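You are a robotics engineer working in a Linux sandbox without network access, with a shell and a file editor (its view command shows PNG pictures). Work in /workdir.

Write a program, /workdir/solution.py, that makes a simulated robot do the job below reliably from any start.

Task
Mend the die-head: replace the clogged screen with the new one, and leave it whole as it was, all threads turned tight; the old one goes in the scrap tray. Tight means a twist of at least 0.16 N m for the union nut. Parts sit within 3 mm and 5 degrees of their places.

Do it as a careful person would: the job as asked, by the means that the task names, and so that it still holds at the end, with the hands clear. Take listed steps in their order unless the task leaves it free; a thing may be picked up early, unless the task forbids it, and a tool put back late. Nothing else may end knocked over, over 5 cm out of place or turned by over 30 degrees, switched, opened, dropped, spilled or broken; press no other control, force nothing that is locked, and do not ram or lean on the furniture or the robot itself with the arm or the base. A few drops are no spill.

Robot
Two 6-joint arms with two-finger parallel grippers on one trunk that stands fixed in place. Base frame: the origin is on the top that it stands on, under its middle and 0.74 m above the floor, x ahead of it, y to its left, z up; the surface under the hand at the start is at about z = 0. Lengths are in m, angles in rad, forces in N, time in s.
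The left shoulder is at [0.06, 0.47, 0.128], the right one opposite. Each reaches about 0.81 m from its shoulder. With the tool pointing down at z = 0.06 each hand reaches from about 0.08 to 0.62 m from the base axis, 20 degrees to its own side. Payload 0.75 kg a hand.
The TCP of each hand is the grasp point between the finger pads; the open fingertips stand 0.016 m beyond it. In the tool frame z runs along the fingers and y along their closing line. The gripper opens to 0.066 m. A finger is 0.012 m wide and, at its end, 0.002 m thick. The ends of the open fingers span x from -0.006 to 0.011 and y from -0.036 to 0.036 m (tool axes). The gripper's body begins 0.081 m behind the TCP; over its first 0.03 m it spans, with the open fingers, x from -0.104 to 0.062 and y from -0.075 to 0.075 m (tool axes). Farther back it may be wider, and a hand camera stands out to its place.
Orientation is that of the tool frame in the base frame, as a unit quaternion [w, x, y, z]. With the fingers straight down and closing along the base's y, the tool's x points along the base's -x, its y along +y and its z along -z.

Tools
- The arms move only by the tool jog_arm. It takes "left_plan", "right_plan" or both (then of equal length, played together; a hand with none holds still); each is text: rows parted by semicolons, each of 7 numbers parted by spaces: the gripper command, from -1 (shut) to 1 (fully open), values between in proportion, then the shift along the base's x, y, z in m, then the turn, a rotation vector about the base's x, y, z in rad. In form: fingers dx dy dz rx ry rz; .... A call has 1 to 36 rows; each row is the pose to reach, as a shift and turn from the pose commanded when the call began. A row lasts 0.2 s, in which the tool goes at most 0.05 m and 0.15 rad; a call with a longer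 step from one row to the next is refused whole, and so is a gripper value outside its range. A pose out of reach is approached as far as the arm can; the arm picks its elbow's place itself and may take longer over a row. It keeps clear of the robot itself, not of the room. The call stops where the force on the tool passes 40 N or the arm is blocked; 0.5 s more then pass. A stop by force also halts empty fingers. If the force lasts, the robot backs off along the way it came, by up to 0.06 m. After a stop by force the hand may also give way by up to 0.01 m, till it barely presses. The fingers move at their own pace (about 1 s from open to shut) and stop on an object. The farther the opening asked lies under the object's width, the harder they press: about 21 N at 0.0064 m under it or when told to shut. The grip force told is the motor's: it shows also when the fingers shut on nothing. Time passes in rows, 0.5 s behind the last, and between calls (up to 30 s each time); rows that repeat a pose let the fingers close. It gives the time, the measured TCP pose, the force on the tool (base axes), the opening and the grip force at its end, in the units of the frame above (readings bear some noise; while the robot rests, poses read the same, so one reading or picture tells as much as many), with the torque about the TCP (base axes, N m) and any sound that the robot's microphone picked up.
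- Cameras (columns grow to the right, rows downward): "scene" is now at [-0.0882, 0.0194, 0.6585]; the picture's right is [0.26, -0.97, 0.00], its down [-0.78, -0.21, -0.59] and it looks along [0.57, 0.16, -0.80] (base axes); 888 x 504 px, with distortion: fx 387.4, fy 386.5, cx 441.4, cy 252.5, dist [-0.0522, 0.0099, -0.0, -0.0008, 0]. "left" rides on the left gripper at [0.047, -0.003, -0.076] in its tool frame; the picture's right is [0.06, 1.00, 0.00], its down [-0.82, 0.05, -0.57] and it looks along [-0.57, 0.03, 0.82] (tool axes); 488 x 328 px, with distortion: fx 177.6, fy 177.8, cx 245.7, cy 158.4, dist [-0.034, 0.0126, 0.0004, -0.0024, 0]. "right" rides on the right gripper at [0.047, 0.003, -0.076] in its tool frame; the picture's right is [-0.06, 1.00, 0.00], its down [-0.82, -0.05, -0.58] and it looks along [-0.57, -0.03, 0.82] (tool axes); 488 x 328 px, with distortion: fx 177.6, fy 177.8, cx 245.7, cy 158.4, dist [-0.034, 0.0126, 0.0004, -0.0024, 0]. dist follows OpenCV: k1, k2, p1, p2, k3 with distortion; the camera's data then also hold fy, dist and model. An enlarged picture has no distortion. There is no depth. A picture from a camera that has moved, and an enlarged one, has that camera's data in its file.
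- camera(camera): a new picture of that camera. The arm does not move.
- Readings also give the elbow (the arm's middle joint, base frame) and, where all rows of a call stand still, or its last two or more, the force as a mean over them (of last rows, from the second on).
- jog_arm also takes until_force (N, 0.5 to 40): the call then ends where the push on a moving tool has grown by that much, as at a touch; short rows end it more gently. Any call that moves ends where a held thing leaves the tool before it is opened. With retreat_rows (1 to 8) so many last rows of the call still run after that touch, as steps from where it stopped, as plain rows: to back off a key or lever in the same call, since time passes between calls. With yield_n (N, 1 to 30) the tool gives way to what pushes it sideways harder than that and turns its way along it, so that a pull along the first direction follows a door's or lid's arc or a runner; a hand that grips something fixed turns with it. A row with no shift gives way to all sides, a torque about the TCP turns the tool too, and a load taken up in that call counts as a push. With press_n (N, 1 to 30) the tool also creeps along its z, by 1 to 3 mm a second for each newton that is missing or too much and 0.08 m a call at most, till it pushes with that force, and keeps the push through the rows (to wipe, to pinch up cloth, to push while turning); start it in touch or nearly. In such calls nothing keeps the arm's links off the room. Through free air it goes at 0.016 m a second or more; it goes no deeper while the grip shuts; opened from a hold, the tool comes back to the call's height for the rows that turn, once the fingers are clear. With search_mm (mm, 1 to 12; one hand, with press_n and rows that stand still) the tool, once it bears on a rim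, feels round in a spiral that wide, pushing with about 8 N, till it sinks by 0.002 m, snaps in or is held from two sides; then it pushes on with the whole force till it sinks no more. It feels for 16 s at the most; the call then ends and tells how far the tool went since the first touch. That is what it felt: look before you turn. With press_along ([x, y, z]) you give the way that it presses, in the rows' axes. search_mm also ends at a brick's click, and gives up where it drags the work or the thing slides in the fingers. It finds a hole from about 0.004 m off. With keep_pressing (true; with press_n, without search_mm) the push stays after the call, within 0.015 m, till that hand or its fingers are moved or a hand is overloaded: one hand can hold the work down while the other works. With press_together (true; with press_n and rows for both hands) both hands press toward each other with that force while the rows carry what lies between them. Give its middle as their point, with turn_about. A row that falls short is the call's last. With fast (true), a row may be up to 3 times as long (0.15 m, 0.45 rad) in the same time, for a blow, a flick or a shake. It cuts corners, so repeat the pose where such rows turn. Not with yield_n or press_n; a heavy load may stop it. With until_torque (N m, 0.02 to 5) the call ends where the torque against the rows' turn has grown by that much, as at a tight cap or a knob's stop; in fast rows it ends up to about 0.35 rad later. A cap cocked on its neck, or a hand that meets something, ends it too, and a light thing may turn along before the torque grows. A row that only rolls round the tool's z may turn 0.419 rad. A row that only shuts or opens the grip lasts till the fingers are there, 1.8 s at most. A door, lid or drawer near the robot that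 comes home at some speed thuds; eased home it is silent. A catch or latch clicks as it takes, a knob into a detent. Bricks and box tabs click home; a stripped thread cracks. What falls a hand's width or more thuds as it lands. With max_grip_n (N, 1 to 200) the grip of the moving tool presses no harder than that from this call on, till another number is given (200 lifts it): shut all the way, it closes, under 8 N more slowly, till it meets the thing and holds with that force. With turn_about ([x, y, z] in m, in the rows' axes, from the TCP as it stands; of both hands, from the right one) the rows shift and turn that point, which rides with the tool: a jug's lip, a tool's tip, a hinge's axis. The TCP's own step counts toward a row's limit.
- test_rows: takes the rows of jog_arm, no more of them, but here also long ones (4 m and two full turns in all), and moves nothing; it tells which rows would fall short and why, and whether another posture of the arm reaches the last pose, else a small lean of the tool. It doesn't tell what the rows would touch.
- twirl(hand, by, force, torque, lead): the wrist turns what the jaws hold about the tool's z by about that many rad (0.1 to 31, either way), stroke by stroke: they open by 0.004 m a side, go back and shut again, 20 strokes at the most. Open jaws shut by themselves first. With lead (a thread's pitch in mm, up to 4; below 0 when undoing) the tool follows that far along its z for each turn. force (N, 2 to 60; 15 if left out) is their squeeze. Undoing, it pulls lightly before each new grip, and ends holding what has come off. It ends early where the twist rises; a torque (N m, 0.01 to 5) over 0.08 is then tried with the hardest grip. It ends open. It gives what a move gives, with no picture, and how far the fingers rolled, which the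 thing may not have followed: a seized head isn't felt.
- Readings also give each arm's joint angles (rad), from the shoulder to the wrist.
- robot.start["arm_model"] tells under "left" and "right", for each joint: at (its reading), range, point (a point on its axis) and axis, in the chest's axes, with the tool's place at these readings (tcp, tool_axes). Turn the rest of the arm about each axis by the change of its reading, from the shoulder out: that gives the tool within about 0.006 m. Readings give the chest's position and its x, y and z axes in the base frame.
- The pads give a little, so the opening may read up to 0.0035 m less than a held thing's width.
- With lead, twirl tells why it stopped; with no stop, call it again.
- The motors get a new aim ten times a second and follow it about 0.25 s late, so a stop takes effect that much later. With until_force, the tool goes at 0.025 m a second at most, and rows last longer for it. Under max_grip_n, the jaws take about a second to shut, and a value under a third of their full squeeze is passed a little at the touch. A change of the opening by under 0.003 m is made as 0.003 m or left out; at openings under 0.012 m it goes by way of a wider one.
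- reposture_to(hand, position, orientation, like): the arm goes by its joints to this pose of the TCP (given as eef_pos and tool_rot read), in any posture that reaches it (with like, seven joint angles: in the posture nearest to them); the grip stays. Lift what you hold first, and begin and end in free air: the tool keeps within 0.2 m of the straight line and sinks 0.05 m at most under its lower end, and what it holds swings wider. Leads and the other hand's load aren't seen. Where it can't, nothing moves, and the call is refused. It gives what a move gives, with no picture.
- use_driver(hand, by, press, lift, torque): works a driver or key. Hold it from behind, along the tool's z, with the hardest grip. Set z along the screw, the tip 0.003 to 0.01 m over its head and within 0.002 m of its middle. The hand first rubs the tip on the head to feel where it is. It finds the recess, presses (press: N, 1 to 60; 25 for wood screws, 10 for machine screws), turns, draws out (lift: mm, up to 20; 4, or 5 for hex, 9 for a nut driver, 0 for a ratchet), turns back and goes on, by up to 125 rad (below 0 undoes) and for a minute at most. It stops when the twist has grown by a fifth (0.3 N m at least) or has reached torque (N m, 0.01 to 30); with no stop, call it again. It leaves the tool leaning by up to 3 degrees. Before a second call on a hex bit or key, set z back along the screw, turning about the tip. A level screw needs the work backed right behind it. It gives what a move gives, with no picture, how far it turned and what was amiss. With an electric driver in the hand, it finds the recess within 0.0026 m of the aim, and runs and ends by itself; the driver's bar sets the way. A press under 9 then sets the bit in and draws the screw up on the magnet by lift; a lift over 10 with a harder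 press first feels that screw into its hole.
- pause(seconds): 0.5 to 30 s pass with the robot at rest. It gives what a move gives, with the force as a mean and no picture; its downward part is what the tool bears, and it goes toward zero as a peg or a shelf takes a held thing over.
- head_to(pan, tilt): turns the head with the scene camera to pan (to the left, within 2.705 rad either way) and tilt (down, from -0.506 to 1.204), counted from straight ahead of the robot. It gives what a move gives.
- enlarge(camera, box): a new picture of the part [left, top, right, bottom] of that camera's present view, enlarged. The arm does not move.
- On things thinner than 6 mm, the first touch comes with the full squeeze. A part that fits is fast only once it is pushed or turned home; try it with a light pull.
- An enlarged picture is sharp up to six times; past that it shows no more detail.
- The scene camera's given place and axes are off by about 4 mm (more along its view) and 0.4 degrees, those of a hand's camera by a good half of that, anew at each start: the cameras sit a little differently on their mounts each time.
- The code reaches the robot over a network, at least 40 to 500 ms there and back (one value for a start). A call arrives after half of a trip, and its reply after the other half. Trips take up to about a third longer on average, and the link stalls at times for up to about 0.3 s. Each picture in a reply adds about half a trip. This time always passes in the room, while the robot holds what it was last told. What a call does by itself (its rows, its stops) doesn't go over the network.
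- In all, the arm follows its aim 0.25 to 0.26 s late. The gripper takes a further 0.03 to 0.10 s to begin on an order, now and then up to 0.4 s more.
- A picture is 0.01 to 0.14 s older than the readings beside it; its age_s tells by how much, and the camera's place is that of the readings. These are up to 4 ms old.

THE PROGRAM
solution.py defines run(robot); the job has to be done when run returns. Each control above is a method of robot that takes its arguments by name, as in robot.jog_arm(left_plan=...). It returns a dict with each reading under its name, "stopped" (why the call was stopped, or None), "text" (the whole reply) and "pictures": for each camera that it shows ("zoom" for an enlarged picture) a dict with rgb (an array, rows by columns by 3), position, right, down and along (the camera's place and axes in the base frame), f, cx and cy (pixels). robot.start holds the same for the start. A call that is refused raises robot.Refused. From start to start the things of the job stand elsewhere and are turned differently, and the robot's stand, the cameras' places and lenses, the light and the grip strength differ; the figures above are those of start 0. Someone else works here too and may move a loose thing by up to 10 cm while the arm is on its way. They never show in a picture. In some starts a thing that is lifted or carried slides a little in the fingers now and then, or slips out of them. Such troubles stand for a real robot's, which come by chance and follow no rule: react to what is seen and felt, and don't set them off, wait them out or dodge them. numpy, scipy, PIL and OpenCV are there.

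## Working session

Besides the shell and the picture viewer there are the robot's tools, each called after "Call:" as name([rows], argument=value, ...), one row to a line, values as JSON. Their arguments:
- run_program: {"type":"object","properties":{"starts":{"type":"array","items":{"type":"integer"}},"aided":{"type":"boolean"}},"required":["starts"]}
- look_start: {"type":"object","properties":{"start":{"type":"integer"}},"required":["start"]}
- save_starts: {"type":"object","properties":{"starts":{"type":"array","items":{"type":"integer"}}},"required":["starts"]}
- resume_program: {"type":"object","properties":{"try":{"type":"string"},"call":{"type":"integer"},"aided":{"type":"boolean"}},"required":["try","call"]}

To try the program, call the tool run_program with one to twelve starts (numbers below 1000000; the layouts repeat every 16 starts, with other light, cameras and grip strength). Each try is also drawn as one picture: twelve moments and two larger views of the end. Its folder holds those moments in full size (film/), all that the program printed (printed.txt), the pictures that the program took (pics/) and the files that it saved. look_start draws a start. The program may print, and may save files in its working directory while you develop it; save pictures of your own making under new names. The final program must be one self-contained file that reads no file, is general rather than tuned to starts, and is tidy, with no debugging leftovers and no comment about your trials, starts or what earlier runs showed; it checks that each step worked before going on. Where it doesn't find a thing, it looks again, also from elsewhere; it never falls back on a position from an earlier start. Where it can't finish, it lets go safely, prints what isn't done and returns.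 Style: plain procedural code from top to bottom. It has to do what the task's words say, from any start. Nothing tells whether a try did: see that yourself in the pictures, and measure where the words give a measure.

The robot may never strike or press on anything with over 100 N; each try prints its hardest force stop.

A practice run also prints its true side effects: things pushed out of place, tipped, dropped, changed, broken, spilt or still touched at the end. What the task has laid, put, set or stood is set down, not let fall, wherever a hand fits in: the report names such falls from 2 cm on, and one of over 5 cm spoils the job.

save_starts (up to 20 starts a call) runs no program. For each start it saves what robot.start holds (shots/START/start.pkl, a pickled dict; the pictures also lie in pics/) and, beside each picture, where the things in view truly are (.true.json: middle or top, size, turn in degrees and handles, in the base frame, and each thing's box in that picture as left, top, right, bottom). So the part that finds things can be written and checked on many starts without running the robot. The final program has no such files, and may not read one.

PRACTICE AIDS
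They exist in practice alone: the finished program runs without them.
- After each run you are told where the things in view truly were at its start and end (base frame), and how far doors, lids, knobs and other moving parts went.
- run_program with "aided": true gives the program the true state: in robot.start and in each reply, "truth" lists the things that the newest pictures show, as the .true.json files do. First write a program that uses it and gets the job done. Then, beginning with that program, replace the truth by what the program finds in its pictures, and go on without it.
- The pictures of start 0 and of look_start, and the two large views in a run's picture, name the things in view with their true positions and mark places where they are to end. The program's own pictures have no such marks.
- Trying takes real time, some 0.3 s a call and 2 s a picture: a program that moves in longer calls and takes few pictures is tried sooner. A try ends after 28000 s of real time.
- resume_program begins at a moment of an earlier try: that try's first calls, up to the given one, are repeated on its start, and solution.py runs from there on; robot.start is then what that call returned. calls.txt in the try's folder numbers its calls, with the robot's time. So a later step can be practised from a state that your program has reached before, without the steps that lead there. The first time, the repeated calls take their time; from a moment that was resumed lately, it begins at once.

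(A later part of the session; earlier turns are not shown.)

```bash
cd /workdir; cat src/a_head.py src/b_kin.py src/c_move.py
```

```text
"""Change the screen of the die-head.

From the bottom up the die-head is: stand, screen, breaker plate, strand die, and the
union nut over them all. The left hand takes it apart and puts it together; the right
hand fetches the new screen. The arms' own readings are some degrees and millimetres
off, so every grip and every placing is aimed by fitting outlines to the hand's pictures.
"""
from functools import partial
from types import SimpleNamespace

import cv2
import numpy as np
from scipy.spatial.distance import cdist
from scipy.spatial.transform import Rotation

UP = np.array([0.0, 0.0, 1.0])
LEVEL = np.eye(3)

# The robot. Places on the hand are in the tool frame; balls are x, y, z and radius.
JOINTS = [0, 1, 3, 4, 5, 6]
LINK, HAND_LENGTH, FULL_OPENING = 0.303, 0.2, 0.066
PINCH = np.array([0.0043, 0.0, 0.016])
FINGER = np.array([[-0.0139, 0.0038, -0.014], [-0.0004, -0.0003, 0.016], [0.0094, -0.0003, 0.016],
                   [0.0094, 0.001, 0.016], [0.0148, 0.0171, -0.014]])
HAND_BALLS = np.array(
    [[x, side * y, z, radius] for side in (-1, 1) for x, y, z, radius in
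     [(0.004, 0.037, 0.007, 0.009), (0, 0.046, -0.016, 0.016), (-0.005, 0.052, -0.05, 0.028), (0, 0.05, -0.105, 0.04)]]
    + [[0.05, 0, -0.088, 0.033], [-0.07, 0, -0.115, 0.04], [0, 0, -0.15, 0.045], [0, 0, -0.2, 0.045]])
CLOSE_UP = [98, 0, 392, 198]
LEANS, UTMOST_LEAN = np.arange(0, 0.65, 0.1), 0.7
MARGIN, HOVER = 0.025, 0.035

# What is in the way is kept as upright posts: x, y, top and radius.
MAST = np.array([[0, 0, 0.02, 0.06]] + [[-0.25 * height, 0, height, 0.03] for height in np.arange(0.04, 0.55, 0.04)])
TABLE = np.array([0, 0, 0.005, 9])

# The turned parts, with their profiles as (radius, height) from the foot up.
DISC = SimpleNamespace(
    profile=[(0.019, 0), (0.019, 0.0152), (0.0182, 0.016), (0.012, 0.016), (0.012, 0.0198), (0.0108, 0.021)],
    bore=0.0125, height=0.021, grip_height=0.006, waist=0.008, width=0.038, weight=1.4, overlap=0.005)
DIE = SimpleNamespace(
    profile=[(0.019, 0), (0.019, 0.0112), (0.0182, 0.012), (0.01, 0.012), (0.01, 0.03), (0.006, 0.034)],
    bore=0.0125, height=0.034, grip_height=0.017, waist=0.021, width=0.02, weight=1.4, overlap=0.005)
NUT = SimpleNamespace(
    profile=[(0.0275, 0), (0.0275, 0.0613), (0.0269, 0.062), (0.011, 0.062)],
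    bore=0.0225, height=0.062, grip_height=0.042, waist=0.035, width=0.055, weight=5.5, overlap=0.07)
BOSS = [(0.04, 0.016), (0.022, 0.018), (0.022, 0.034), (0.012, 0.039)]
NUT_HOME, NUT_FREE, PITCH = 0.022, 0.03, 0.002
STROKE, TIGHT = 3.2, 0.2
SLAB_HEIGHT, TRAY_FLOOR = 0.012, 0.004
LEAFLET_FOOT = np.array([[0.096, 0.21, 0], [0.096, -0.21, 0], [-0.096, -0.21, 0], [-0.096, 0.21, 0]])
LEAFLET_BOARD = np.array([[0.096, 0.21, 0], [0.096, -0.21, 0], [-0.055, -0.21, 0.265], [-0.055, 0.21, 0.265]])

# Hues, as the logarithms of red and of blue over green, less those of the table.
HUES = {"wood": (-0.02, 0), "paper": (-0.11, 0.2), "teal": (-0.65, 0.31), "red": (0.6, 0.2), "green": (-0.45, 0.07)}


class Mishap(Exception):
    """An attempt has not worked, and is worth making again."""


class Trouble(Exception):
    """A step cannot be done."""


# ---------------------------------------------------------------- kinematics

def turn(vector):
    return Rotation.from_rotvec(vector).as_matrix()


def turn_between(new, old):
    return Rotation.from_matrix(new @ old.T).as_rotvec()


def norm(vector):
    return np.linalg.norm(vector, axis=-1)


def righting(axis):
    """The rotation vector that stands an axis upright."""
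    across = np.cross(axis, UP)
    return across * np.arctan2(norm(across), axis[2]) / (norm(across) + 1e-12)


def pointing_down(heading, lean=0.0):
    """Tool axes with the fingers down, leaning ahead along the heading."""
    return turn(heading * UP) @ turn([0, -lean, 0]) @ np.diag([-1.0, 1.0, -1.0])


def forward(arm, q):
    """The tool's place and axes, the Jacobian and the joints' places at these angles."""
    axes, shift, spindles, joints = np.eye(3), arm.chest, [], []
    for spindle, point, step in zip(arm.spindles, arm.points, turn(arm.spindles * (q - arm.at)[:, None])):
        spindles.append(axes @ spindle)
        joints.append(axes @ point + shift)
        shift = shift + axes @ (point - step @ point)
        axes = axes @ step
    tcp, spindles, joints = axes @ arm.tcp + shift, np.array(spindles), np.array(joints)
    return tcp, axes @ arm.tool_axes, np.hstack([np.cross(spindles, tcp - joints), spindles]).T, joints


def inverse(arm, place, axes, q):
    """Joint angles near q that bring the tool to a pose, or as near to it as they can."""
    for _ in range(40):
        tcp, tool_axes, jacobian, _ = forward(arm, q)
        miss = np.r_[place - tcp, turn_between(axes, tool_axes)]
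        if abs(miss).max() < 1e-5:
            break
        step = np.linalg.solve(jacobian.T @ jacobian + 1e-4 * np.eye(6), jacobian.T @ miss)
        q = np.clip(q + step * min(1, 0.5 / abs(step).max()), *arm.limits.T)
    return q


def make_arm(robot, hand):
    model = robot.start["arm_model"][hand]
    spindles = np.array(model["axis"])[JOINTS]
    arm = SimpleNamespace(
        robot=robot, hand=hand, chest=np.array(robot.start["chest position"]),
        spindles=spindles / norm(spindles)[:, None], points=np.array(model["point"])[JOINTS],
        at=np.array(model["at"])[JOINTS], limits=np.array(model["range"])[JOINTS],
        tcp=np.array(model["tcp"]), tool_axes=Rotation.from_matrix(np.array(model["tool_axes"]).T).as_matrix(),
        rise=0.0, twist=np.zeros(3), doubt=0.1, grip=1.0, held=None, hold=None, load=0.0, stickiness=np.ones((2, 6)))
    arm.shoulder = arm.chest + arm.points[1]
    take_readings(arm, robot.start)
    arm.order = idle_order(arm)
    picture = robot.start["pictures"][hand]
    arm.eye = arm.read_axes.T @ (picture["position"] - arm.read_place)
    arm.eye_axes = arm.read_axes.T @ camera_axes(picture)
    return arm


def take_readings(arm, reply):
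    q = np.array(reply[arm.hand + "_joint angles"])[JOINTS]
    tcp, _, jacobian, _ = forward(arm, q)
    arm.q = q + np.linalg.pinv(jacobian[:3]) @ (reply[arm.hand + "_eef_pos"] - tcp)
    arm.read_place, arm.read_axes = forward(arm, arm.q)[:2]
    arm.opening = reply[arm.hand + "_opening"]
    arm.reply = reply


def heading_to(arm, place):
    return np.arctan2(place[1] - arm.shoulder[1], place[0] - arm.shoulder[0])


def tool_pose(arm):
    """Where the tool is, with its true height and tilt. The tilt's error turns with the waist."""
    waist = turn(heading_to(arm, arm.read_place) * UP)
    return arm.read_place + arm.rise * UP, turn(waist @ arm.twist) @ arm.read_axes


def as_read(arm, place, axes):
    """What the motors will read when the tool is at this pose."""
    waist = turn(heading_to(arm, place) * UP)
    return place - arm.rise * UP, turn(-waist @ arm.twist) @ axes


def to_tool(arm, pose):
    place, axes = tool_pose(arm)
    return (pose[0] - place) @ axes, axes.T @ pose[1]


def from_tool(arm, pose):
    place, axes = tool_pose(arm)
    return place + axes @ pose[0], axes @ pose[1]


# ---------------------------------------------------------------- moving

def send(arm, poses):
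    """Play poses, given as the motors read them."""
    for first in range(0, len(poses), 36):
        chunk = poses[first:first + 36]
        rows = [np.r_[arm.grip, place - arm.order[0], turn_between(axes, arm.order[1])] for place, axes in chunk]
        plan = "; ".join(" ".join(f"{value:.6f}" for value in row) for row in rows)
        take_readings(arm, arm.robot.jog_arm(**{arm.hand + "_plan": plan}))
        arm.order = chunk[-1]
        if arm.reply["stopped"]:
            if "left the tool" in arm.reply["stopped"]:
                arm.load = 0.0
            arm.order = idle_order(arm)
            raise Mishap(arm.reply["stopped"])
        if arm.held and arm.opening < 0.008:
            raise Mishap(f"the {arm.held.name} is not in the hand")


def line(start, end, step, angle=0.12):
    """Poses on the straight way from one pose to another, the first left out."""
    shift, swing = end[0] - start[0], turn_between(end[1], start[1])
    count = int(max(1, np.ceil(norm(shift) / step), np.ceil(norm(swing) / angle)))
    return [(start[0] + shift * k / count, turn(swing * k / count) @ start[1]) for k in range(1, count + 1)]


def arc(arm, start, end, count=8):
    """Poses on the way from one pose to another that swings round the shoulder, the first left out."""
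    swing = heading_to(arm, end[0]) - heading_to(arm, start[0])
    back = turn(-swing * UP)
    shift, tilt = arm.shoulder + back @ (end[0] - arm.shoulder) - start[0], turn_between(back @ end[1], start[1])
    poses = []
    for share in np.arange(1, count + 1) / count:
        waist = turn(share * swing * UP)
        poses.append((arm.shoulder + waist @ (start[0] + share * shift - arm.shoulder), waist @ turn(share * tilt) @ start[1]))
    return poses


def sag_and_friction(arm, place):
    """How far each joint hangs off its aim, and how far it trails the aim when it moves."""
    reach = norm((place - arm.shoulder)[:2])
    shoulder = 0.051 * reach - 0.0038
    burden = arm.load * np.array([0, 0.0037 * reach, 0.00075, 0, 0, 0])
    sag = -np.array([0, shoulder, 0.0092, 0, 0, 0]) - burden
    return sag, np.array([0.0043, 0.6 * shoulder, 0.007, 0.002, 0.001, 0.003]) + 0.2 * burden


def idle_order(arm):
    """The aim at which the arm stays where it is."""
    return forward(arm, arm.q + sag_and_friction(arm, arm.read_place)[0])[:2]


def move(arm, poses, step=0.03, free=False):
    """Go through true poses on straight lines, aiming beyond them by the joints' sag and friction.

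    A move through free air also teaches how sticky each joint is, either way."""
    here, q, aims = tool_pose(arm), arm.q, [arm.order]
    lead = inverse(arm, *arm.order, q) - q - sag_and_friction(arm, here[0])[0]
    resting, last_way = q, np.zeros(6)
    for start, end in zip([here] + poses, poses):
        for place, axes in line(start, end, step):
            q = inverse(arm, *as_read(arm, place, axes), q)
            sag, friction = sag_and_friction(arm, place)
            way = np.sign(q - resting) * (abs(q - resting) > 0.0012)
            back, forth = arm.stickiness * friction
            lead = np.select([way < 0, way > 0], [-back, forth], np.clip(lead, -back, forth))
            resting, last_way = np.where(way, q, resting), np.where(way, way, last_way)
            aims += line(aims[-1], forward(arm, q + sag + lead)[:2], 0.048, 0.145)
    before = arm.q  # DEV
    send(arm, aims[1:])
    dev_move(arm, before, q, last_way, sag, friction, lead, free)  # DEV
    if free:
        shortfall = np.clip(last_way * (q - arm.q) / friction, -1, 1)
        arm.stickiness = np.clip(arm.stickiness + 0.35 * shortfall * [last_way < 0, last_way > 0], 0, 2.5)


def settle(arm, place, axes, within, step=0.01):
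    """Go to a true pose and correct until the tool is there."""
    for _ in range(5):
        move(arm, [(place, axes)], step, free=True)
        miss = place - tool_pose(arm)[0]
        dbg("   settle", miss * 1000)  # DEV
        if norm(miss[:2]) < within and abs(miss[2]) < 1.5 * within:
            break


def set_fingers(arm, opening):
    arm.grip = float(np.clip(2 * opening / FULL_OPENING - 1, -1, 1))
    send(arm, [arm.order] * 3)


def anchor(arm):
    """Give the arm an absolute aim, so that the aim that later rows start from is known."""
    place = arm.read_place + 0.01 * UP
    x, y, z, w = Rotation.from_matrix(arm.read_axes).as_quat().tolist()
    arm.order = (place, arm.read_axes)
    take_readings(arm, arm.robot.reposture_to(
        hand=arm.hand, position=place.tolist(), orientation=[w, x, y, z], like=arm.reply[arm.hand + "_joint angles"]))
```

```bash
cd /workdir; cat src/d_view.py src/e_fit.py src/f_bench.py src/g_scene.py
```

```text
# ---------------------------------------------------------------- pictures

def camera_axes(picture):
    return Rotation.from_matrix(np.array([picture["right"], picture["down"], picture["along"]]).T).as_matrix()


def make_view(picture, eye, axes):
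    """A picture freed of distortion, with the camera's pose and a mask of its usable part."""
    lens = np.array([[picture["f"], 0, picture["cx"]], [0, picture.get("fy", picture["f"]), picture["cy"]], [0, 0, 1]])
    rgb = np.asarray(picture["rgb"], np.float32)
    usable = np.zeros(rgb.shape[:2], np.uint8)
    usable[3:-3, 3:-3] = 1
    if picture.get("dist") is not None:
        maps = cv2.initUndistortRectifyMap(lens, np.array(picture["dist"]), None, lens, usable.shape[::-1], cv2.CV_32FC1)
        rgb, usable = cv2.remap(rgb, *maps, cv2.INTER_CUBIC), cv2.remap(usable, *maps, cv2.INTER_NEAREST)
    rgb = np.maximum(cv2.GaussianBlur(rgb, (0, 0), 0.7), 0)
    return SimpleNamespace(rgb=rgb, tones=np.sqrt(rgb + 10), usable=usable, lens=lens, eye=eye, axes=axes)


def project(view, points):
    seen = (points - view.eye) @ view.axes @ view.lens.T
    return seen[..., :2] / np.maximum(seen[..., 2:], 0.005)


def on_level(view, pixels, height):
    """Where the rays through these pixels meet a level plane."""
    pixels = np.asarray(pixels, float)
    rays = np.concatenate([pixels, np.ones_like(pixels[..., :1])], -1) @ np.linalg.inv(view.lens).T @ view.axes.T
    return view.eye + rays * (height - view.eye[2]) / rays[..., 2:]


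def sample(image, pixels, mode=cv2.INTER_LINEAR):
    pixels = np.clip(pixels, -10, 5000).astype(np.float32)
    return cv2.remap(image, pixels[..., 0], pixels[..., 1], mode)


def hull_of(view, points):
    return cv2.convexHull(np.clip(project(view, points), -9000, 9000).astype(np.int32))


def without(view, bodies):
    """The view with what lies behind these bodies, each a set of points, masked out."""
    usable = view.usable.copy()
    for points in bodies:
        cv2.fillConvexPoly(usable, hull_of(view, points), 0)
    return SimpleNamespace(**{**vars(view), "usable": cv2.erode(usable, np.ones((7, 7)))})


# ---------------------------------------------------------------- fitting outlines
# An outline is an array with one row for each edge point, in the thing's own frame: the point,
# the edge's direction, the outward direction, and the change of colour that is expected
# outward across it (zero where any edge will do).

def edge_rows(points, along, outward, cue=(0, 0, 0)):
    return np.hstack(np.broadcast_arrays(points, along, outward, np.asarray(cue, float)))


def straight_edge(start, end, outward, count, cue=(0, 0, 0)):
    start, end = np.asarray(start), np.asarray(end)
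    return edge_rows(start + np.linspace(0.06, 0.94, count)[:, None] * (end - start), end - start, outward, cue)


def spokes(count):
    angles = np.linspace(0, 2 * np.pi, count, endpoint=False)
    return np.stack([np.cos(angles), np.sin(angles), np.zeros(count)], -1)


def round_edge(radius, height, count=48, cue=(0, 0, 0)):
    return edge_rows(spokes(count) * radius + height * UP, np.cross(UP, spokes(count)), spokes(count), cue)


def in_sight(points, profile, eye):
    """Which points are not hidden from the eye by a turned body with this profile."""
    radii, heights = np.array(profile).T
    rays = points[:, None] + np.geomspace(0.0005, 0.07, 30)[:, None] * ((eye - points) / norm(eye - points)[:, None])[:, None]
    return ~(norm(rays[..., :2]) < np.interp(rays[..., 2], heights, radii, 0, 0) - 0.0001).any(1)


def part_outline(shape, eye):
    """The visible rims and flanks of a turned part."""
    rows = [round_edge(radius, height) for radius, height in [(shape.bore, 0)] + shape.profile]
    for (radius, low), (next_radius, high) in zip(shape.profile, shape.profile[1:]):
        if radius == next_radius and high - low > 0.01 and norm(eye[:2]) > 1.3 * radius:
            for side in (-1, 1):
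                angle = np.arctan2(eye[1], eye[0]) + side * np.arccos(radius / norm(eye[:2]))
                out = np.array([np.cos(angle), np.sin(angle), 0])
                rows.append(straight_edge(out * radius + low * UP, out * radius + high * UP, out, int((high - low) / 0.003)))
    rows = np.vstack(rows)
    return rows[in_sight(rows[:, :3], shape.profile, eye)]


def slab_outline(half, bevel, cue, eye):
    """The outermost edges of an oblong slab, as seen from the eye."""
    rows = []
    for out, (reach, length) in zip(spokes(4), [half, half[::-1]] * 2):
        edges = [(reach, bevel), (reach, SLAB_HEIGHT - bevel), (reach - bevel, SLAB_HEIGHT)]
        reach, level = max(edges, key=lambda edge: (edge[0] - eye @ out) / (eye[2] - edge[1]))
        middle, along = out * reach + level * UP, np.cross(UP, out) * length
        rows.append(straight_edge(middle - along, middle + along, out, 30, cue))
    return np.vstack(rows)


def stand_outline(eye):
    flange = round_edge(0.04, 0.016, 60, (-0.6, 0.6, 0.5))
    flange[flange[:, 6:9] @ eye > 0.04, 2] = SLAB_HEIGHT
    rows = np.vstack([slab_outline((0.075, 0.065), 0.0015, (0.85, -0.1, -0.5), eye), flange])
    return rows[in_sight(rows[:, :3], BOSS[1:], eye)]


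def finger_corners(arm, side):
    """In the tool frame: a finger's far edge, the corners of its tip, and its outer edge."""
    return (FINGER + [0, arm.opening / 2, 0]) * [1, side, 1]


def finger_outline(arm):
    rows = []
    for side in (-1, 1):
        corners = finger_corners(arm, side)
        for first, out in ((0, [-1, -side, 0]), (1, [0, -side, 1]), (3, [1, 0, 1])):
            rows.append(straight_edge(corners[first], corners[first + 1], out, 15, (0.58, 0.58, 0.58)))
    return np.vstack(rows)


def edge_normals(view, rows, place, axes):
    """The edge points in the picture, and the outward normals there."""
    points = place + rows[:, :3] @ axes.T
    pixels = project(view, points)
    along = project(view, points + 1e-3 * rows[:, 3:6] @ axes.T) - pixels
    outward = project(view, points + 1e-3 * rows[:, 6:9] @ axes.T) - pixels
    normals = along[:, ::-1] * [1, -1] / (norm(along)[:, None] + 1e-12)
    return pixels, normals * np.sign((normals * outward).sum(1))[:, None]


def match_edges(view, rows, place, axes, reach):
    """For each edge point the clearest edge of the picture within reach (pixels) across it."""
    pixels, normals = edge_normals(view, rows, place, axes)
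    steps = np.arange(-np.ceil(2 * reach) - 1, np.ceil(2 * reach) + 2) / 2
    track = pixels[:, None] + normals[:, None] * steps[:, None]
    slope = np.gradient(sample(view.tones, track), 0.5, axis=1)
    cue = rows[:, None, 9:]
    strength = np.where(cue.any(2), (slope * cue).sum(2), norm(slope)) * (1 - 0.4 * (steps / steps[-1]) ** 2)
    usable = sample(view.usable, track, cv2.INTER_NEAREST) > 0
    before, middle, after = strength[:, :-2], strength[:, 1:-1], strength[:, 2:]
    peaks = np.where((middle > before) & (middle >= after) & usable[:, 1:-1], middle, 0)
    best = np.arange(len(rows)), peaks.argmax(1)
    bend = np.minimum(before[best] - 2 * middle[best] + after[best], -1e-6)
    offset = steps[1:-1][best[1]] + np.clip(0.25 * (before[best] - after[best]) / bend, -0.5, 0.5)
    seen = usable[:, len(steps) // 2]
    weight = np.clip((peaks[best] - 0.06) / 0.25, 0, 1)
    return rows[seen, :3], (pixels + normals * offset[:, None])[seen], normals[seen], weight[seen]


def fit_outline(view, outline, pose, slack, angle):
    """Shift and turn a pose until the outline lies on the picture's edges.

    slack tells how far each of the six freedoms may be off, in the thing's axes, and angle how far
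    away edges are sought at first. Gives the pose and the share of the outline that is borne out."""
    place, axes = pose
    stiffness = np.diag(1 / np.square(slack))
    for reach in np.geomspace(angle * view.lens[0, 0], 1.5, 5):
        points, edges, normals, weight = match_edges(view, outline((view.eye - place) @ axes), place, axes, reach)
        nudged = np.array([points + 1e-5 * unit for unit in LEVEL] + [points + 1e-5 * np.cross(unit, points) for unit in LEVEL])
        for _ in range(4):
            pixels = project(view, place + points @ axes.T)
            slopes = ((project(view, place + nudged @ axes.T) - pixels) * normals).sum(2) / 1e-5
            miss = ((edges - pixels) * normals).sum(1)
            trusted = slopes * weight / (max(0.4, 0.2 * reach) ** 2 + miss ** 2) / 4
            back = np.r_[(pose[0] - place) @ axes, turn_between(pose[1], axes) @ axes]
            step = np.linalg.solve(stiffness + trusted @ slopes.T, stiffness @ back + trusted @ miss)
            place, axes = place + axes @ step[:3], axes @ turn(step[3:])
    return (place, axes), weight[abs(miss) < 0.8].sum() / max(30, len(weight))


def likely_places(view, outline, pose, radius, grain, count):
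    """The places on the pose's level, within a radius, where the outline best lies on edges."""
    place, axes = pose
    blur = max(0.5, 0.5 * grain * view.lens[0, 0] / norm(place - view.eye))
    tones = cv2.GaussianBlur(view.tones, (0, 0), blur)
    slopes = [np.gradient(tones, axis=axis) * np.hypot(blur, 1.2) for axis in (1, 0)]
    tiles = int(np.ceil(radius / grain / 10))
    steps = (np.arange(20 * tiles) - 10 * tiles) * grain
    places = place + np.stack(np.meshgrid(steps, steps, [0.0], indexing="ij"), -1)[:, :, 0]
    score = np.zeros(places.shape[:2], np.float32)
    for row, column in np.ndindex(tiles, tiles):
        tile = np.s_[20 * row:20 * row + 20, 20 * column:20 * column + 20]
        spots = places[tile].reshape(-1, 3)
        rows = outline((view.eye - spots.mean(0)) @ axes)
        nx, ny = edge_normals(view, rows, spots.mean(0), axes)[1].T[:, :, None]
        pixels = project(view, spots[:, None] + rows[:, :3] @ axes.T)
        gx, gy = (sample(slope, pixels) for slope in slopes)
        across, along = gx * nx + gy * ny, gx * ny - gy * nx
        strength = np.where(rows[:, 9:].any(1), (across * rows[:, 9:]).sum(2), norm(across)) - 2 * norm(along)
        usable = sample(view.usable, pixels, cv2.INTER_NEAREST)
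        borne = (np.clip(strength / 0.25, 0, 1) * usable).sum(1) / np.maximum(usable.sum(1), 0.6 * len(rows))
        score[tile] = borne.reshape(20, 20)
    score[norm(places - place) > radius] = 0
    peaks = (score == cv2.dilate(score, np.ones((5, 5)))) & (score > 0)
    return places[peaks][np.argsort(-score[peaks])[:count]]


def best_fit(view, outline, poses, slack, angle):
    """The best fit from among several first guesses, and its support."""
    fits = [fit_outline(view, outline, pose, slack, angle) for pose in poses]
    return max(fits, key=lambda fit: fit[1], default=(None, 0.0))


# ---------------------------------------------------------------- the things on the bench

def make_slab(name, hue, half, outline):
    return SimpleNamespace(name=name, hue=hue, half=np.array(half), outline=outline, place=np.zeros(3), axes=LEVEL)


def make_tray(name, hue, cue):
    return make_slab(name, hue, (0.08, 0.1), partial(slab_outline, (0.08, 0.1), 0.0005, cue))


def make_part(name, shape, seat, mounted=True):
    return SimpleNamespace(name=name, shape=shape, seat=seat, mounted=mounted, outline=partial(part_outline, shape),
                           place=seat * UP if mounted else None, axes=LEVEL, astray=False)


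def make_bench(robot):
    bench = SimpleNamespace(
        robot=robot, left=make_arm(robot, "left"), right=make_arm(robot, "right"),
        stand=make_slab("die-head", "teal", (0.075, 0.065), stand_outline),
        scrap=make_tray("scrap tray", "red", (-0.3, 0.9, 0.1)), spares=make_tray("spares tray", "green", (0.9, -0.2, 0)),
        old=make_part("clogged screen", DISC, 0.034), new=make_part("new screen", DISC, 0.034, mounted=False),
        plate=make_part("breaker plate", DISC, 0.05), die=make_part("strand die", DIE, 0.066),
        nut=make_part("union nut", NUT, NUT_FREE), leaflet=np.zeros((0, 3)), bare=np.zeros((0, 3)), current=None)
    bench.nut.place = NUT_HOME * UP
    bench.arms = [bench.left, bench.right]
    bench.slabs = [bench.stand, bench.scrap, bench.spares]
    bench.parts = [bench.old, bench.new, bench.plate, bench.die, bench.nut]
    return bench


def standing(bench):
    """The parts whose places are known and that are not in a hand."""
    return [part for part in bench.parts if part.place is not None and all(arm.held is not part for arm in bench.arms)]


def note_slab(bench, slab, place, axes):
    """Note where the stand or a tray is. What is mounted on the stand goes with it."""
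    for part in bench.parts:
        if part.mounted and slab is bench.stand:
            part.place = part.place + place * [1, 1, 0] - slab.place
    slab.place, slab.axes = place * [1, 1, 0], turn(np.arctan2(axes[1, 0], axes[0, 0]) * UP)


def beyond_edge(slab, places):
    """How far places lie outside a slab's edge; below zero inside it."""
    return (abs((places - slab.place) @ slab.axes)[..., :2] - slab.half).max(-1)


def ground(bench, place):
    """The height of what a part would stand on at this place."""
    if beyond_edge(bench.stand, place) < 0:
        return SLAB_HEIGHT
    return TRAY_FLOOR if min(beyond_edge(tray, place) for tray in (bench.scrap, bench.spares)) < 0 else 0.0


def is_vacant(bench, part, place):
    """Whether something seen at this place may be this part, and not another thing."""
    others = [other.place for other in standing(bench) if other is not part] + [bench.stand.place]
    return norm((others - place)[:, :2]).min() > 0.028


def rims(shape, pose):
    return pose[0] + np.vstack([radius * spokes(16) + height * UP for radius, height in shape.profile]) @ pose[1].T


def sink(shape, axes):
    """How far below the middle of its foot a tilted part reaches."""
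    return -rims(shape, (np.zeros(3), axes))[:, 2].min()


def summit(part):
    """The place over a part's middle at the height of its highest point."""
    return np.r_[(part.place + part.shape.waist * part.axes[:, 2])[:2], rims(part.shape, (part.place, part.axes))[:, 2].max()]


def is_upright(axes):
    return axes[2, 2] > np.cos(0.07)


def is_seated(bench, part):
    miss = part.place - bench.stand.place - part.seat * UP
    return part.mounted and norm(miss[:2]) < 0.0025 and miss[2] < 0.0015 and part.axes[2, 2] > np.cos(0.045)


# ---------------------------------------------------------------- looking over the table

def scene_view(robot, about=None):
    """The scene camera's view, or an enlarged part of it about a place."""
    picture = robot.camera(camera="scene")["pictures"]["scene"]
    view = make_view(picture, np.array(picture["position"]), camera_axes(picture))
    if about is not None:
        size = np.array(view.usable.shape[::-1])
        middle = np.clip(project(view, about), size / 6, size * 5 / 6)
        box = np.r_[middle - size / 6, middle + size / 6].round().astype(int).tolist()
        picture = robot.enlarge(camera="scene", box=box)["pictures"]["zoom"]
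        view = make_view(picture, np.array(picture["position"]), camera_axes(picture))
    dev_scene(picture)  # DEV
    return view


def table_grid(step):
    return np.stack(np.meshgrid(np.arange(-0.2, 0.8, step), np.arange(-0.8, 0.8, step), [0.0]), -1).reshape(-1, 3)


def hue_masks(view):
    logs = np.log(view.rgb + 8)
    warm = sample(logs, project(view, table_grid(0.02))[None])[0]
    wood = np.median(warm[(warm[:, 0] > warm[:, 1] - 0.03) & (warm[:, 1] > warm[:, 2] + 0.1)], axis=0)
    hue = (logs - wood)[..., [0, 2]] - (logs - wood)[..., [1]] * [1, 0.92]
    nearest = np.argmin([norm((hue - each) * [1, 2]) for each in HUES.values()], axis=0)
    masks = {name: (nearest == index) & (view.usable > 0) for index, name in enumerate(HUES)}
    masks["paper"] &= logs[..., 1] > wood[1] - 0.6
    masks["wood"] &= logs[..., 1] > wood[1] - 1.0
    return {name: mask.astype(np.uint8) for name, mask in masks.items()}


def patches(mask):
    """The borders of a mask's patches, the largest first."""
    mask = cv2.morphologyEx(mask, cv2.MORPH_OPEN, np.ones((3, 3)))
    borders = cv2.findContours(mask, cv2.RETR_EXTERNAL, cv2.CHAIN_APPROX_NONE)[0]
    return [border[:, 0] for border in sorted(borders, key=cv2.contourArea, reverse=True)]


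def find_leaflet(view, paper, wood):
    """Points on the leaflet, found by laying its silhouette over what is paper."""
    worth = cv2.resize(paper - wood.astype(np.float32), None, fx=0.25, fy=0.25, interpolation=cv2.INTER_AREA)

    def placed(corners, guess):
        return corners @ turn(guess[2] * UP).T + np.r_[guess[:2], 0]

    def covered(guess):
        cover = np.zeros(worth.shape, np.uint8)
        for face in project(view, placed(np.array([LEAFLET_FOOT, LEAFLET_BOARD]), guess)):
            cv2.fillConvexPoly(cover, (4 * np.clip(face, -9000, 9000) - 6).astype(np.int32), 1, shift=4)
        return worth[cover > 0].sum()

    def climb(guess):
        for step in (0.08, 0.04, 0.04, 0.02, 0.02, 0.02, 0.01, 0.01, 0.01, 0.005, 0.005):
            moves = np.diag([step, step, 3 * step])
            guess = max([guess, *(guess + moves), *(guess - moves)], key=covered)
        return guess

    pixels = np.argwhere(worth > 0.9)[:, ::-1] * 4
    if len(pixels) < 60:
        return np.zeros((0, 3))
    middle = np.median(on_level(view, pixels, 0.02), axis=0)[:2]
    best = max((climb(np.r_[middle, yaw]) for yaw in np.arange(12) * np.pi / 6), key=covered)
    board = placed(LEAFLET_BOARD, best)
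    points = np.linspace(np.linspace(board[0], board[1], 17), np.linspace(board[3], board[2], 17), 13)
    return np.vstack([*points, placed(LEAFLET_FOOT, best)])


def find_slab(view, mask, slab):
    """The pose of the stand or of a tray, from the patches of its hue."""
    guesses = []
    for border in patches(mask)[:6]:
        middle, size, angle = cv2.minAreaRect(on_level(view, border, SLAB_HEIGHT / 2)[:, :2].astype(np.float32))
        if 0.08 < max(size) < 0.3:
            guesses += [(np.r_[middle, 0], turn(np.radians(angle + more) * UP)) for more in (0, 90)]
    pose, support = best_fit(view, slab.outline, guesses, [0.03, 0.03, 0.02, 1e-4, 1e-4, 0.3], 0.02)
    dbg("scene", slab.name, pose and pose[0] * 1000, round(support, 2))  # DEV
    return (on_level(view, project(view, pose[0]), 0), pose[1]) if support > 0.65 else None


def survey(bench, view):
    """Find the stand, the trays, the leaflet and the bare table in a view. Tells whether all were there."""
    masks = hue_masks(view)
    table = np.zeros_like(view.usable)
    for border in patches(masks["wood"])[:1]:
        cv2.fillConvexPoly(table, cv2.convexHull(border), 1)
    cv2.fillConvexPoly(table, hull_of(view, np.vstack([post[:3] + post[3] * spokes(12) for post in MAST])), 0)
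    bench.leaflet = find_leaflet(view, masks["paper"] & table, masks["wood"])
    if len(bench.leaflet):
        cv2.fillConvexPoly(table, hull_of(view, bench.leaflet), 0)
    bare = cv2.morphologyEx((masks["wood"] | masks["paper"]) & table, cv2.MORPH_CLOSE, np.ones((9, 9)))
    grid = table_grid(0.015)
    about = project(view, grid[:, None] + 0.035 * np.vstack([spokes(8), [0, 0, 0]]))
    bench.bare = grid[sample(bare, about, cv2.INTER_NEAREST).all(1)]
    for slab in bench.slabs:
        pose = find_slab(view, masks[slab.hue] & table, slab)
        if pose is None:
            return False
        note_slab(bench, slab, *pose)
    return True


def past_the_parts(bench, view):
    """The view with the parts masked out whose places are known."""
    bodies = [rims(part.shape, (part.place, part.axes)) for part in standing(bench) if not part.astray]
    return without(view, [points for points in bodies if ((points - view.eye) @ view.axes[:, 2]).min() > 0.02])


def rummage(bench, view, part, about, radius):
    """The best fit near a place of a part that may stand, lean, lie or stand on its head, and its support."""
    tilts = [(0, 1), (0.3, 6), (0.6, 8), (np.pi / 2, 24)] + ([(2.0, 24)] if part.shape is DIE else [(2.8, 6), (np.pi, 1)])
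    guesses = []
    for axes in turn(np.vstack([tilt * spokes(count) for tilt, count in tilts])):
        foot = about - part.shape.waist * axes[:, 2] * [1, 1, 0] + sink(part.shape, axes) * UP
        guesses += [(place, axes) for place in likely_places(view, part.outline, (foot, axes), radius, 0.002, 3)
                    if about[2] > SLAB_HEIGHT or is_vacant(bench, part, place + part.shape.waist * axes[:, 2])]
    pose, support = best_fit(view, part.outline, guesses, [0.004] * 3 + [0.1, 0.1, 1e-4], 0.003 / norm(about - view.eye))
    dbg("rummage", part.name, about * 1000, pose and (pose[0] * 1000, np.round(pose[1][:, 2] * 100)), round(support, 2))  # DEV
    return pose, support


def spot_part(bench, part, about, radius):
    """Find a loose part with the scene camera. Tells whether it was there."""
    view = scene_view(bench.robot, about)
    places = likely_places(view, part.outline, (np.r_[about[:2], TRAY_FLOOR], LEVEL), radius, 0.0015, 12)
    guesses = [(place, LEVEL) for place in places if is_vacant(bench, part, place)]
    pose, support = best_fit(view, part.outline, guesses, [0.005, 0.005, 1e-4, 0.01, 0.01, 1e-4], 0.004)
    dbg("spot", part.name, pose and pose[0] * 1000, round(support, 2))  # DEV
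    if support > 0.5:
        part.place, part.axes = on_level(view, project(view, pose[0]), ground(bench, pose[0])), LEVEL
    return support > 0.5
```

```bash
cd /workdir; cat src/g_sight.py src/h_plan.py
```

```text
# ---------------------------------------------------------------- looking with a hand's camera

def look(arm, box=CLOSE_UP):
    """A view in the tool frame."""
    if box is None:
        picture = arm.robot.camera(camera=arm.hand)["pictures"][arm.hand]
    else:
        picture = arm.robot.enlarge(camera=arm.hand, box=box)["pictures"]["zoom"]
    dev_look(arm, picture)  # DEV
    return make_view(picture, arm.eye, arm.eye_axes)


def past_the_hand(arm, view):
    """The view in the base frame, with the fingers and what they hold masked out."""
    bodies = [rims(arm.held.shape, arm.hold)] if arm.held else []
    for side in (-1, 1):
        rays = finger_corners(arm, side) - view.eye
        rays /= rays @ view.axes[:, 2:]
        rays[[0, -1]] += 8 * (rays[[0, -1]] - rays[[1, -2]])
        bodies.append(view.eye + rays)
    view = without(view, bodies)
    view.eye, view.axes = from_tool(arm, (view.eye, view.axes))
    return view


def sight_fingers(arm):
    """Find where the camera truly sits from the fingers in its picture."""
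    rows = finger_outline(arm)
    guesses = [(np.array([x, y, 0]), LEVEL) for x in (-0.005, 0, 0.005) for y in (-0.005, 0, 0.005)]
    pose, support = best_fit(look(arm), lambda eye: rows, guesses, [0.01] * 3 + [1e-5] * 3, 0.08)
    dbg("fingers", arm.hand, pose[0] * 1000, round(support, 2))  # DEV
    if support > 0.6:
        arm.eye = arm.eye - pose[0]
    return support > 0.6


def level_by(arm, pose, height):
    """Correct the hand's tilt and height by a thing that stands flat at a known height. Gives the thing's pose."""
    seen, waist = to_tool(arm, pose), turn(heading_to(arm, arm.read_place) * UP)
    arm.twist = turn_between(turn(righting(pose[1][:, 2]) @ waist) @ turn(arm.twist), LEVEL)
    arm.rise += height - from_tool(arm, seen)[0][2]
    arm.doubt = max(0.005, arm.doubt / 3)
    return from_tool(arm, seen)


def sight_slab(bench, arm, view, slab, radius=0.015):
    """Find the stand or a tray near where it was last seen. Tells whether it was there."""
    view = past_the_parts(bench, past_the_hand(arm, view))
    places = [slab.place, *likely_places(view, slab.outline, (slab.place, slab.axes), radius, 0.004, 3)]
    slack = [0.02, 0.02, 0.005, arm.doubt, arm.doubt, 0.1]
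    pose, support = best_fit(view, slab.outline, [(place, slab.axes) for place in places], slack, 0.06)
    if support < 0.65:
        dbg("no slab", slab.name, support)  # DEV
        return False
    note_slab(bench, slab, *level_by(arm, pose, 0))
    dbg("  slab", slab.name, slab.place * 1000, "rise %.1f" % (arm.rise * 1000), np.degrees(arm.twist), round(support, 2))  # DEV
    return True


def sight_part(bench, arm, view, part, radius=0.01):
    """Find a part near where it was last seen, and standing as it did. Tells whether it was there."""
    if part.mounted and not sight_slab(bench, arm, view, bench.stand, radius):
        return False
    view, flat = past_the_hand(arm, view), is_upright(part.axes) and not part.mounted
    if part.mounted and is_upright(part.axes):
        guesses = [(part.place + lift * UP, LEVEL) for lift in (0, -0.002, 0.002, 0.005)]
    else:
        places = likely_places(view, part.outline, (part.place, part.axes), radius, 0.0015, 6)
        guesses = [(place, part.axes) for place in places if part.mounted or is_vacant(bench, part, place)]
    pose, support = best_fit(view, part.outline, guesses, [0.005] * 3 + [arm.doubt if flat else 0.03] * 2 + [1e-4], 0.02)
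    if support < 0.35 or (support < 0.5 and norm(pose[0] - part.place) > 0.01):
        dbg("no part", part.name, support)  # DEV
        return False
    part.place, part.axes = level_by(arm, pose, ground(bench, pose[0])) if flat else pose
    dbg("  part", part.name, part.place * 1000, np.degrees(part.axes[:2, 2]), "rise %.1f" % (arm.rise * 1000), np.degrees(arm.twist), round(support, 2))  # DEV
    return True


def sight_held(arm, view):
    """Find how the held part sits between the fingers, in which it may have slid or swung."""
    foot, axes = arm.hold
    for swings, slides, enough in (((0, -0.1, 0.1), (0, 0.004), 0.55), (np.arange(-0.9, 1, 0.1), (0, 0.004, 0.008, 0.012), 0.35)):
        guesses = [(PINCH + turn([0, swing, 0]) @ (foot - PINCH - slide * axes[:, 2]), turn([0, swing, 0]) @ axes)
                   for swing in swings for slide in slides]
        pose, support = best_fit(view, arm.held.outline, guesses, [0.005] * 3 + [0.06, 0.06, 1e-4], 0.025)
        dbg("  held", pose[0] * 1000, np.degrees(pose[1][:2, 2]), round(support, 2), arm.opening)  # DEV
        if support > enough:
            arm.hold = pose
            return
    raise Mishap(f"the {arm.held.name} is not seen in the hand")


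# ---------------------------------------------------------------- finding room

def grip_pose(arm, spot, lean=0.0, roll=0.0):
    """The tool's pose with the fingertips at a spot."""
    axes = pointing_down(heading_to(arm, spot) - roll, lean)
    return spot - axes @ PINCH, axes


def carry_pose(arm, foot):
    """The tool's pose with the held part at a place, and as upright as the hand can lean to make it."""
    axes = pointing_down(heading_to(arm, foot))
    swing = righting(axes @ arm.hold[1][:, 2])
    axes = turn(swing * UTMOST_LEAN / max(UTMOST_LEAN, norm(swing))) @ axes
    return foot - axes @ arm.hold[0] + sink(arm.held.shape, axes @ arm.hold[1]) * UP, axes


def posts_on(bench, but=None):
    parts = [np.r_[part.place[:2], 0.06, 0.08] if part.astray else np.r_[summit(part), part.shape.profile[0][0]]
             for part in standing(bench) if part is not but]
    boss = [np.r_[bench.stand.place + height * UP, radius] for radius, height in BOSS]
    return np.vstack([MAST, np.pad(bench.leaflet, [(0, 0), (0, 1)]), *boss, *parts])


def room(arm, posts, pose):
    """How far the arm and what it holds are from the posts and from the end of its reach."""
    place, axes = pose
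    wrist = place - HAND_LENGTH * axes[:, 2]
    span = wrist - arm.shoulder
    upward = np.cross(span, np.cross(UP, span))
    elbow = arm.shoulder + span / 2 + upward / norm(upward) * np.sqrt(max(0, LINK ** 2 - span @ span / 4))
    middles = np.vstack([place + HAND_BALLS[:, :3] @ axes.T, np.linspace(elbow, wrist, 9), np.linspace(elbow, arm.shoulder, 6)])
    radii = np.r_[HAND_BALLS[:, 3], 0.055, [0.035] * 14]
    if arm.held:
        foot, upright = arm.hold
        rim = foot + np.vstack([arm.held.shape.profile[0][0] * spokes(8), [0, 0, 0]]) @ upright.T
        middles, radii = np.vstack([middles, place + rim @ axes.T]), np.r_[radii, np.zeros(9)]
    beside, above = cdist(middles[:, :2], posts[:, :2]) - posts[:, 3], middles[:, 2:] - posts[:, 2]
    return min((np.hypot(beside.clip(0), above.clip(0)).min(1) - radii).min(), 2 * LINK - norm(span))


def raised(arm, posts, poses, enough):
    """The poses raised in one hump until they have enough room, and the hump's height."""
    needed = []
    for place, axes in poses:
        rooms = [room(arm, posts, (place, axes))]
        while rooms[-1] < enough - 0.001 and len(rooms) < 30:
            rooms.append(room(arm, posts, (place + 0.007 * len(rooms) * UP, axes)))
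        needed.append(0.007 * np.argmax(rooms - 0.0001 * np.arange(len(rooms))))
    hump = np.minimum(np.maximum.accumulate(needed), np.maximum.accumulate(needed[::-1])[::-1])
    return [(place + lift * UP, axes) for (place, axes), lift in zip(poses, hump)], hump.max()


def ease(arm, posts, shape, foot, roll=0.0):
    """For each of the leans, how easily a part is taken or left at a place."""
    posts = posts[norm(posts[:, :2] - foot[:2]) > 0.02]
    heights = (shape.grip_height, max(shape.height + HOVER, shape.grip_height + shape.overlap + 0.015))
    rooms = [[room(arm, posts, grip_pose(arm, foot + height * UP, lean, roll)) for height in heights] for lean in LEANS]
    return np.min(rooms, axis=1).clip(None, 0.04) - 0.02 * LEANS - 0.012 * abs(roll)


def pinch_spot(bench, arm, part, lean, roll):
    """Where to take a part: low down, unless the fingers have to stay above a tray's rim or the stand."""
    across = pointing_down(heading_to(arm, part.place) - roll)[:, 1]
    sweep = part.place + np.outer(np.linspace(-1, 1, 21), across) * (part.shape.width / 2 + 0.015)
    spot = part.place + part.shape.grip_height * UP
    if min(abs(beyond_edge(slab, sweep)).min() for slab in bench.slabs) < 0.007:
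        spot[2] = max(spot[2], SLAB_HEIGHT + 0.002 + 0.005 * np.sin(lean))
    return spot


def ease_of_taking(bench, arm, part):
    """For each of the leans, how easily a part is taken where it stands, and with which roll."""
    posts, rolls = posts_on(bench), np.array([0, -0.4, 0.4, -0.8, 0.8, -1.2, 1.2])
    raised = [pinch_spot(bench, arm, part, 0, roll)[2] - part.place[2] - part.shape.grip_height for roll in rolls]
    table = np.array([ease(arm, posts, part.shape, part.place, roll) - 500 * extra ** 2 for roll, extra in zip(rolls, raised)])
    return table.max(0), rolls[table.argmax(0)]


def ease_of_leaving(bench, arm, part, spots):
    """For each of the spots and leans, how easily a part is left there."""
    posts = posts_on(bench, part)
    return np.array([ease(arm, posts, part.shape, spot) for spot in spots]).reshape(-1, len(LEANS))


def away_from_parts(bench, part, spots):
    for other in standing(bench):
        if other is not part:
            spots = spots[norm((spots - other.place)[:, :2]) > 0.11]
    return spots


def table_spots(bench, part):
    """Free places on the bare table."""
    spots = bench.bare[norm(bench.bare - bench.stand.place) > 0.15]
    for slab in bench.slabs:
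        spots = spots[beyond_edge(slab, spots) > 0.042]
    for arm in bench.arms:
        spots = spots[norm((spots - arm.shoulder)[:, :2]) > 0.2]
    return away_from_parts(bench, part, spots)


def parking_spots(bench, part):
    """Free places left of the stand and well within the left arm's reach, the nearest first."""
    spots = table_spots(bench, part)
    seen = (spots - bench.left.shoulder) @ turn(heading_to(bench.left, bench.stand.place) * UP)
    spots = spots[(norm(seen[:, :2]) < 0.45) & (seen[:, 1] > 0.12) & (spots[:, 0] > 0.1)]
    return spots[np.argsort(norm(spots - bench.stand.place))[:120]]


def scrap_spots(bench, part):
    """Places in the scrap tray, the middle first."""
    inside = np.array([[x, y, TRAY_FLOOR] for x in np.linspace(-0.038, 0.038, 7) for y in np.linspace(-0.058, 0.058, 9)])
    return away_from_parts(bench, part, bench.scrap.place + inside[np.argsort(norm(inside))] @ bench.scrap.axes.T)


def seat_spots(bench, part):
    return np.array([bench.stand.place + part.seat * UP])


def best_way(bench, arm, part, spots, limits=1.0):
    """The easiest way for an arm to take a part and leave it at one of the spots, the earlier the better."""
    taking, rolls = ease_of_taking(bench, arm, part)
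    table = np.minimum(ease_of_leaving(bench, arm, part, spots), taking).T
    table = np.minimum(table, limits) - np.linspace(0, 0.004, len(spots))
    if not len(spots):
        return SimpleNamespace(ease=-1.0)
    lean, spot = np.unravel_index(table.argmax(), table.shape)
    return SimpleNamespace(arm=arm, lean=LEANS[lean], roll=rolls[lean], spot=spots[spot], ease=table.max(), direct=True)


def way_to_other_hand(bench, part, spots, goal):
    """The easiest way to leave a part at one of the spots where the other arm can take it."""
    giver, taker = sorted(bench.arms, key=lambda arm: -ease_of_taking(bench, arm, part)[0].max())
    detour = norm(spots - part.place) + norm(spots - goal) - norm(goal - part.place)
    spots = spots[(detour < 0.25) & (norm(spots - giver.shoulder) < 0.72) & (norm(spots - taker.shoulder) < 0.72)]
    way = best_way(bench, giver, part, spots, ease_of_leaving(bench, taker, part, spots).max(1))
    way.direct = False
    return way


def choose_way(bench, part, spots):
    """How to bring a part to one of the spots, or failing that to the arm that reaches them.

    The arms pass a part to each other over the table, and over the scrap tray's floor only
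    where they have no room to meet elsewhere."""
    way = max((best_way(bench, arm, part, spots) for arm in bench.arms), key=lambda way: way.ease)
    if way.ease < 0.008 and len(spots):
        by_table, by_tray = (way_to_other_hand(bench, part, common(bench, part), spots[0]) for common in (table_spots, scrap_spots))
        relay = by_table if by_table.ease > by_tray.ease - 0.012 else by_tray
        way = relay if relay.ease > way.ease + 0.005 else way
    if way.ease < -0.01:
        raise Trouble(f"there is no room to move the {part.name}")
    dbg("way", part.name, way.arm.hand, way.lean, way.roll, way.spot * 1000, "ease %.0f" % (way.ease * 1000), way.direct)  # DEV
    return way


def waist_pose(part, axes):
    """The tool's pose with the fingertips just past a part's middle."""
    return part.place + part.shape.waist * part.axes[:, 2] + 0.003 * axes[:, 2] - axes @ PINCH, axes


def grip_for_fallen(bench, part):
    """The arm and the tool's axes with which a tilted part is most easily taken and turned towards upright."""
    posts, swing = posts_on(bench, part), righting(part.axes[:, 2])
    posts = posts[norm(posts[:, :2] - part.place[:2]) > 0.02]
    ways = []
    for arm in bench.arms:
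        for heading in np.arctan2(part.axes[1, 2], part.axes[0, 2]) + np.arange(16) * np.pi / 8:
            if norm(swing) > 3:
                starts = [pointing_down(heading, lean) for lean in (-UTMOST_LEAN, UTMOST_LEAN)]
            else:
                starts = [turn(-swing * min(1, 1.3 / norm(swing))) @ pointing_down(heading, lean) for lean in np.linspace(-0.65, 0.65, 9)]
            for axes in starts:
                roll = np.angle(np.exp(1j * (heading - heading_to(arm, part.place))))
                if -axes[2, 2] > np.cos(UTMOST_LEAN + 0.01) and abs(axes[2, 1]) < 0.25 and abs(roll) < 2.6:
                    place = waist_pose(part, axes)[0]
                    least = min(0.04, *(room(arm, posts, (place + lift * UP, axes)) for lift in (0, 0.05)))
                    ways.append((least - 0.008 * abs(roll) - 0.02 * norm(axes[:2, 2]), arm, axes))
    worth, arm, axes = max(ways, key=lambda way: way[0])
    dbg("fallen", part.name, arm.hand, "worth %.0f" % (worth * 1000), np.round(axes[:, 2] * 100), np.round(axes[:, 1] * 100))  # DEV
    if worth < -0.03:
        raise Trouble(f"there is no room to pick up the {part.name}")
    return arm, axes


def nearest_spot(bench, arm):
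    """The nearest free place on the table where the arm can leave what it holds."""
    posts, spots = posts_on(bench), table_spots(bench, arm.held)
    for spot in spots[np.argsort(norm(spots - from_tool(arm, arm.hold)[0]) + 0.3 * norm(spots - arm.shoulder))]:
        if min(room(arm, posts, carry_pose(arm, spot + lift * UP)) for lift in (0, 0.05)) > MARGIN:
            return spot
    raise Trouble(f"there is no room to put down the {arm.held.name}")
```

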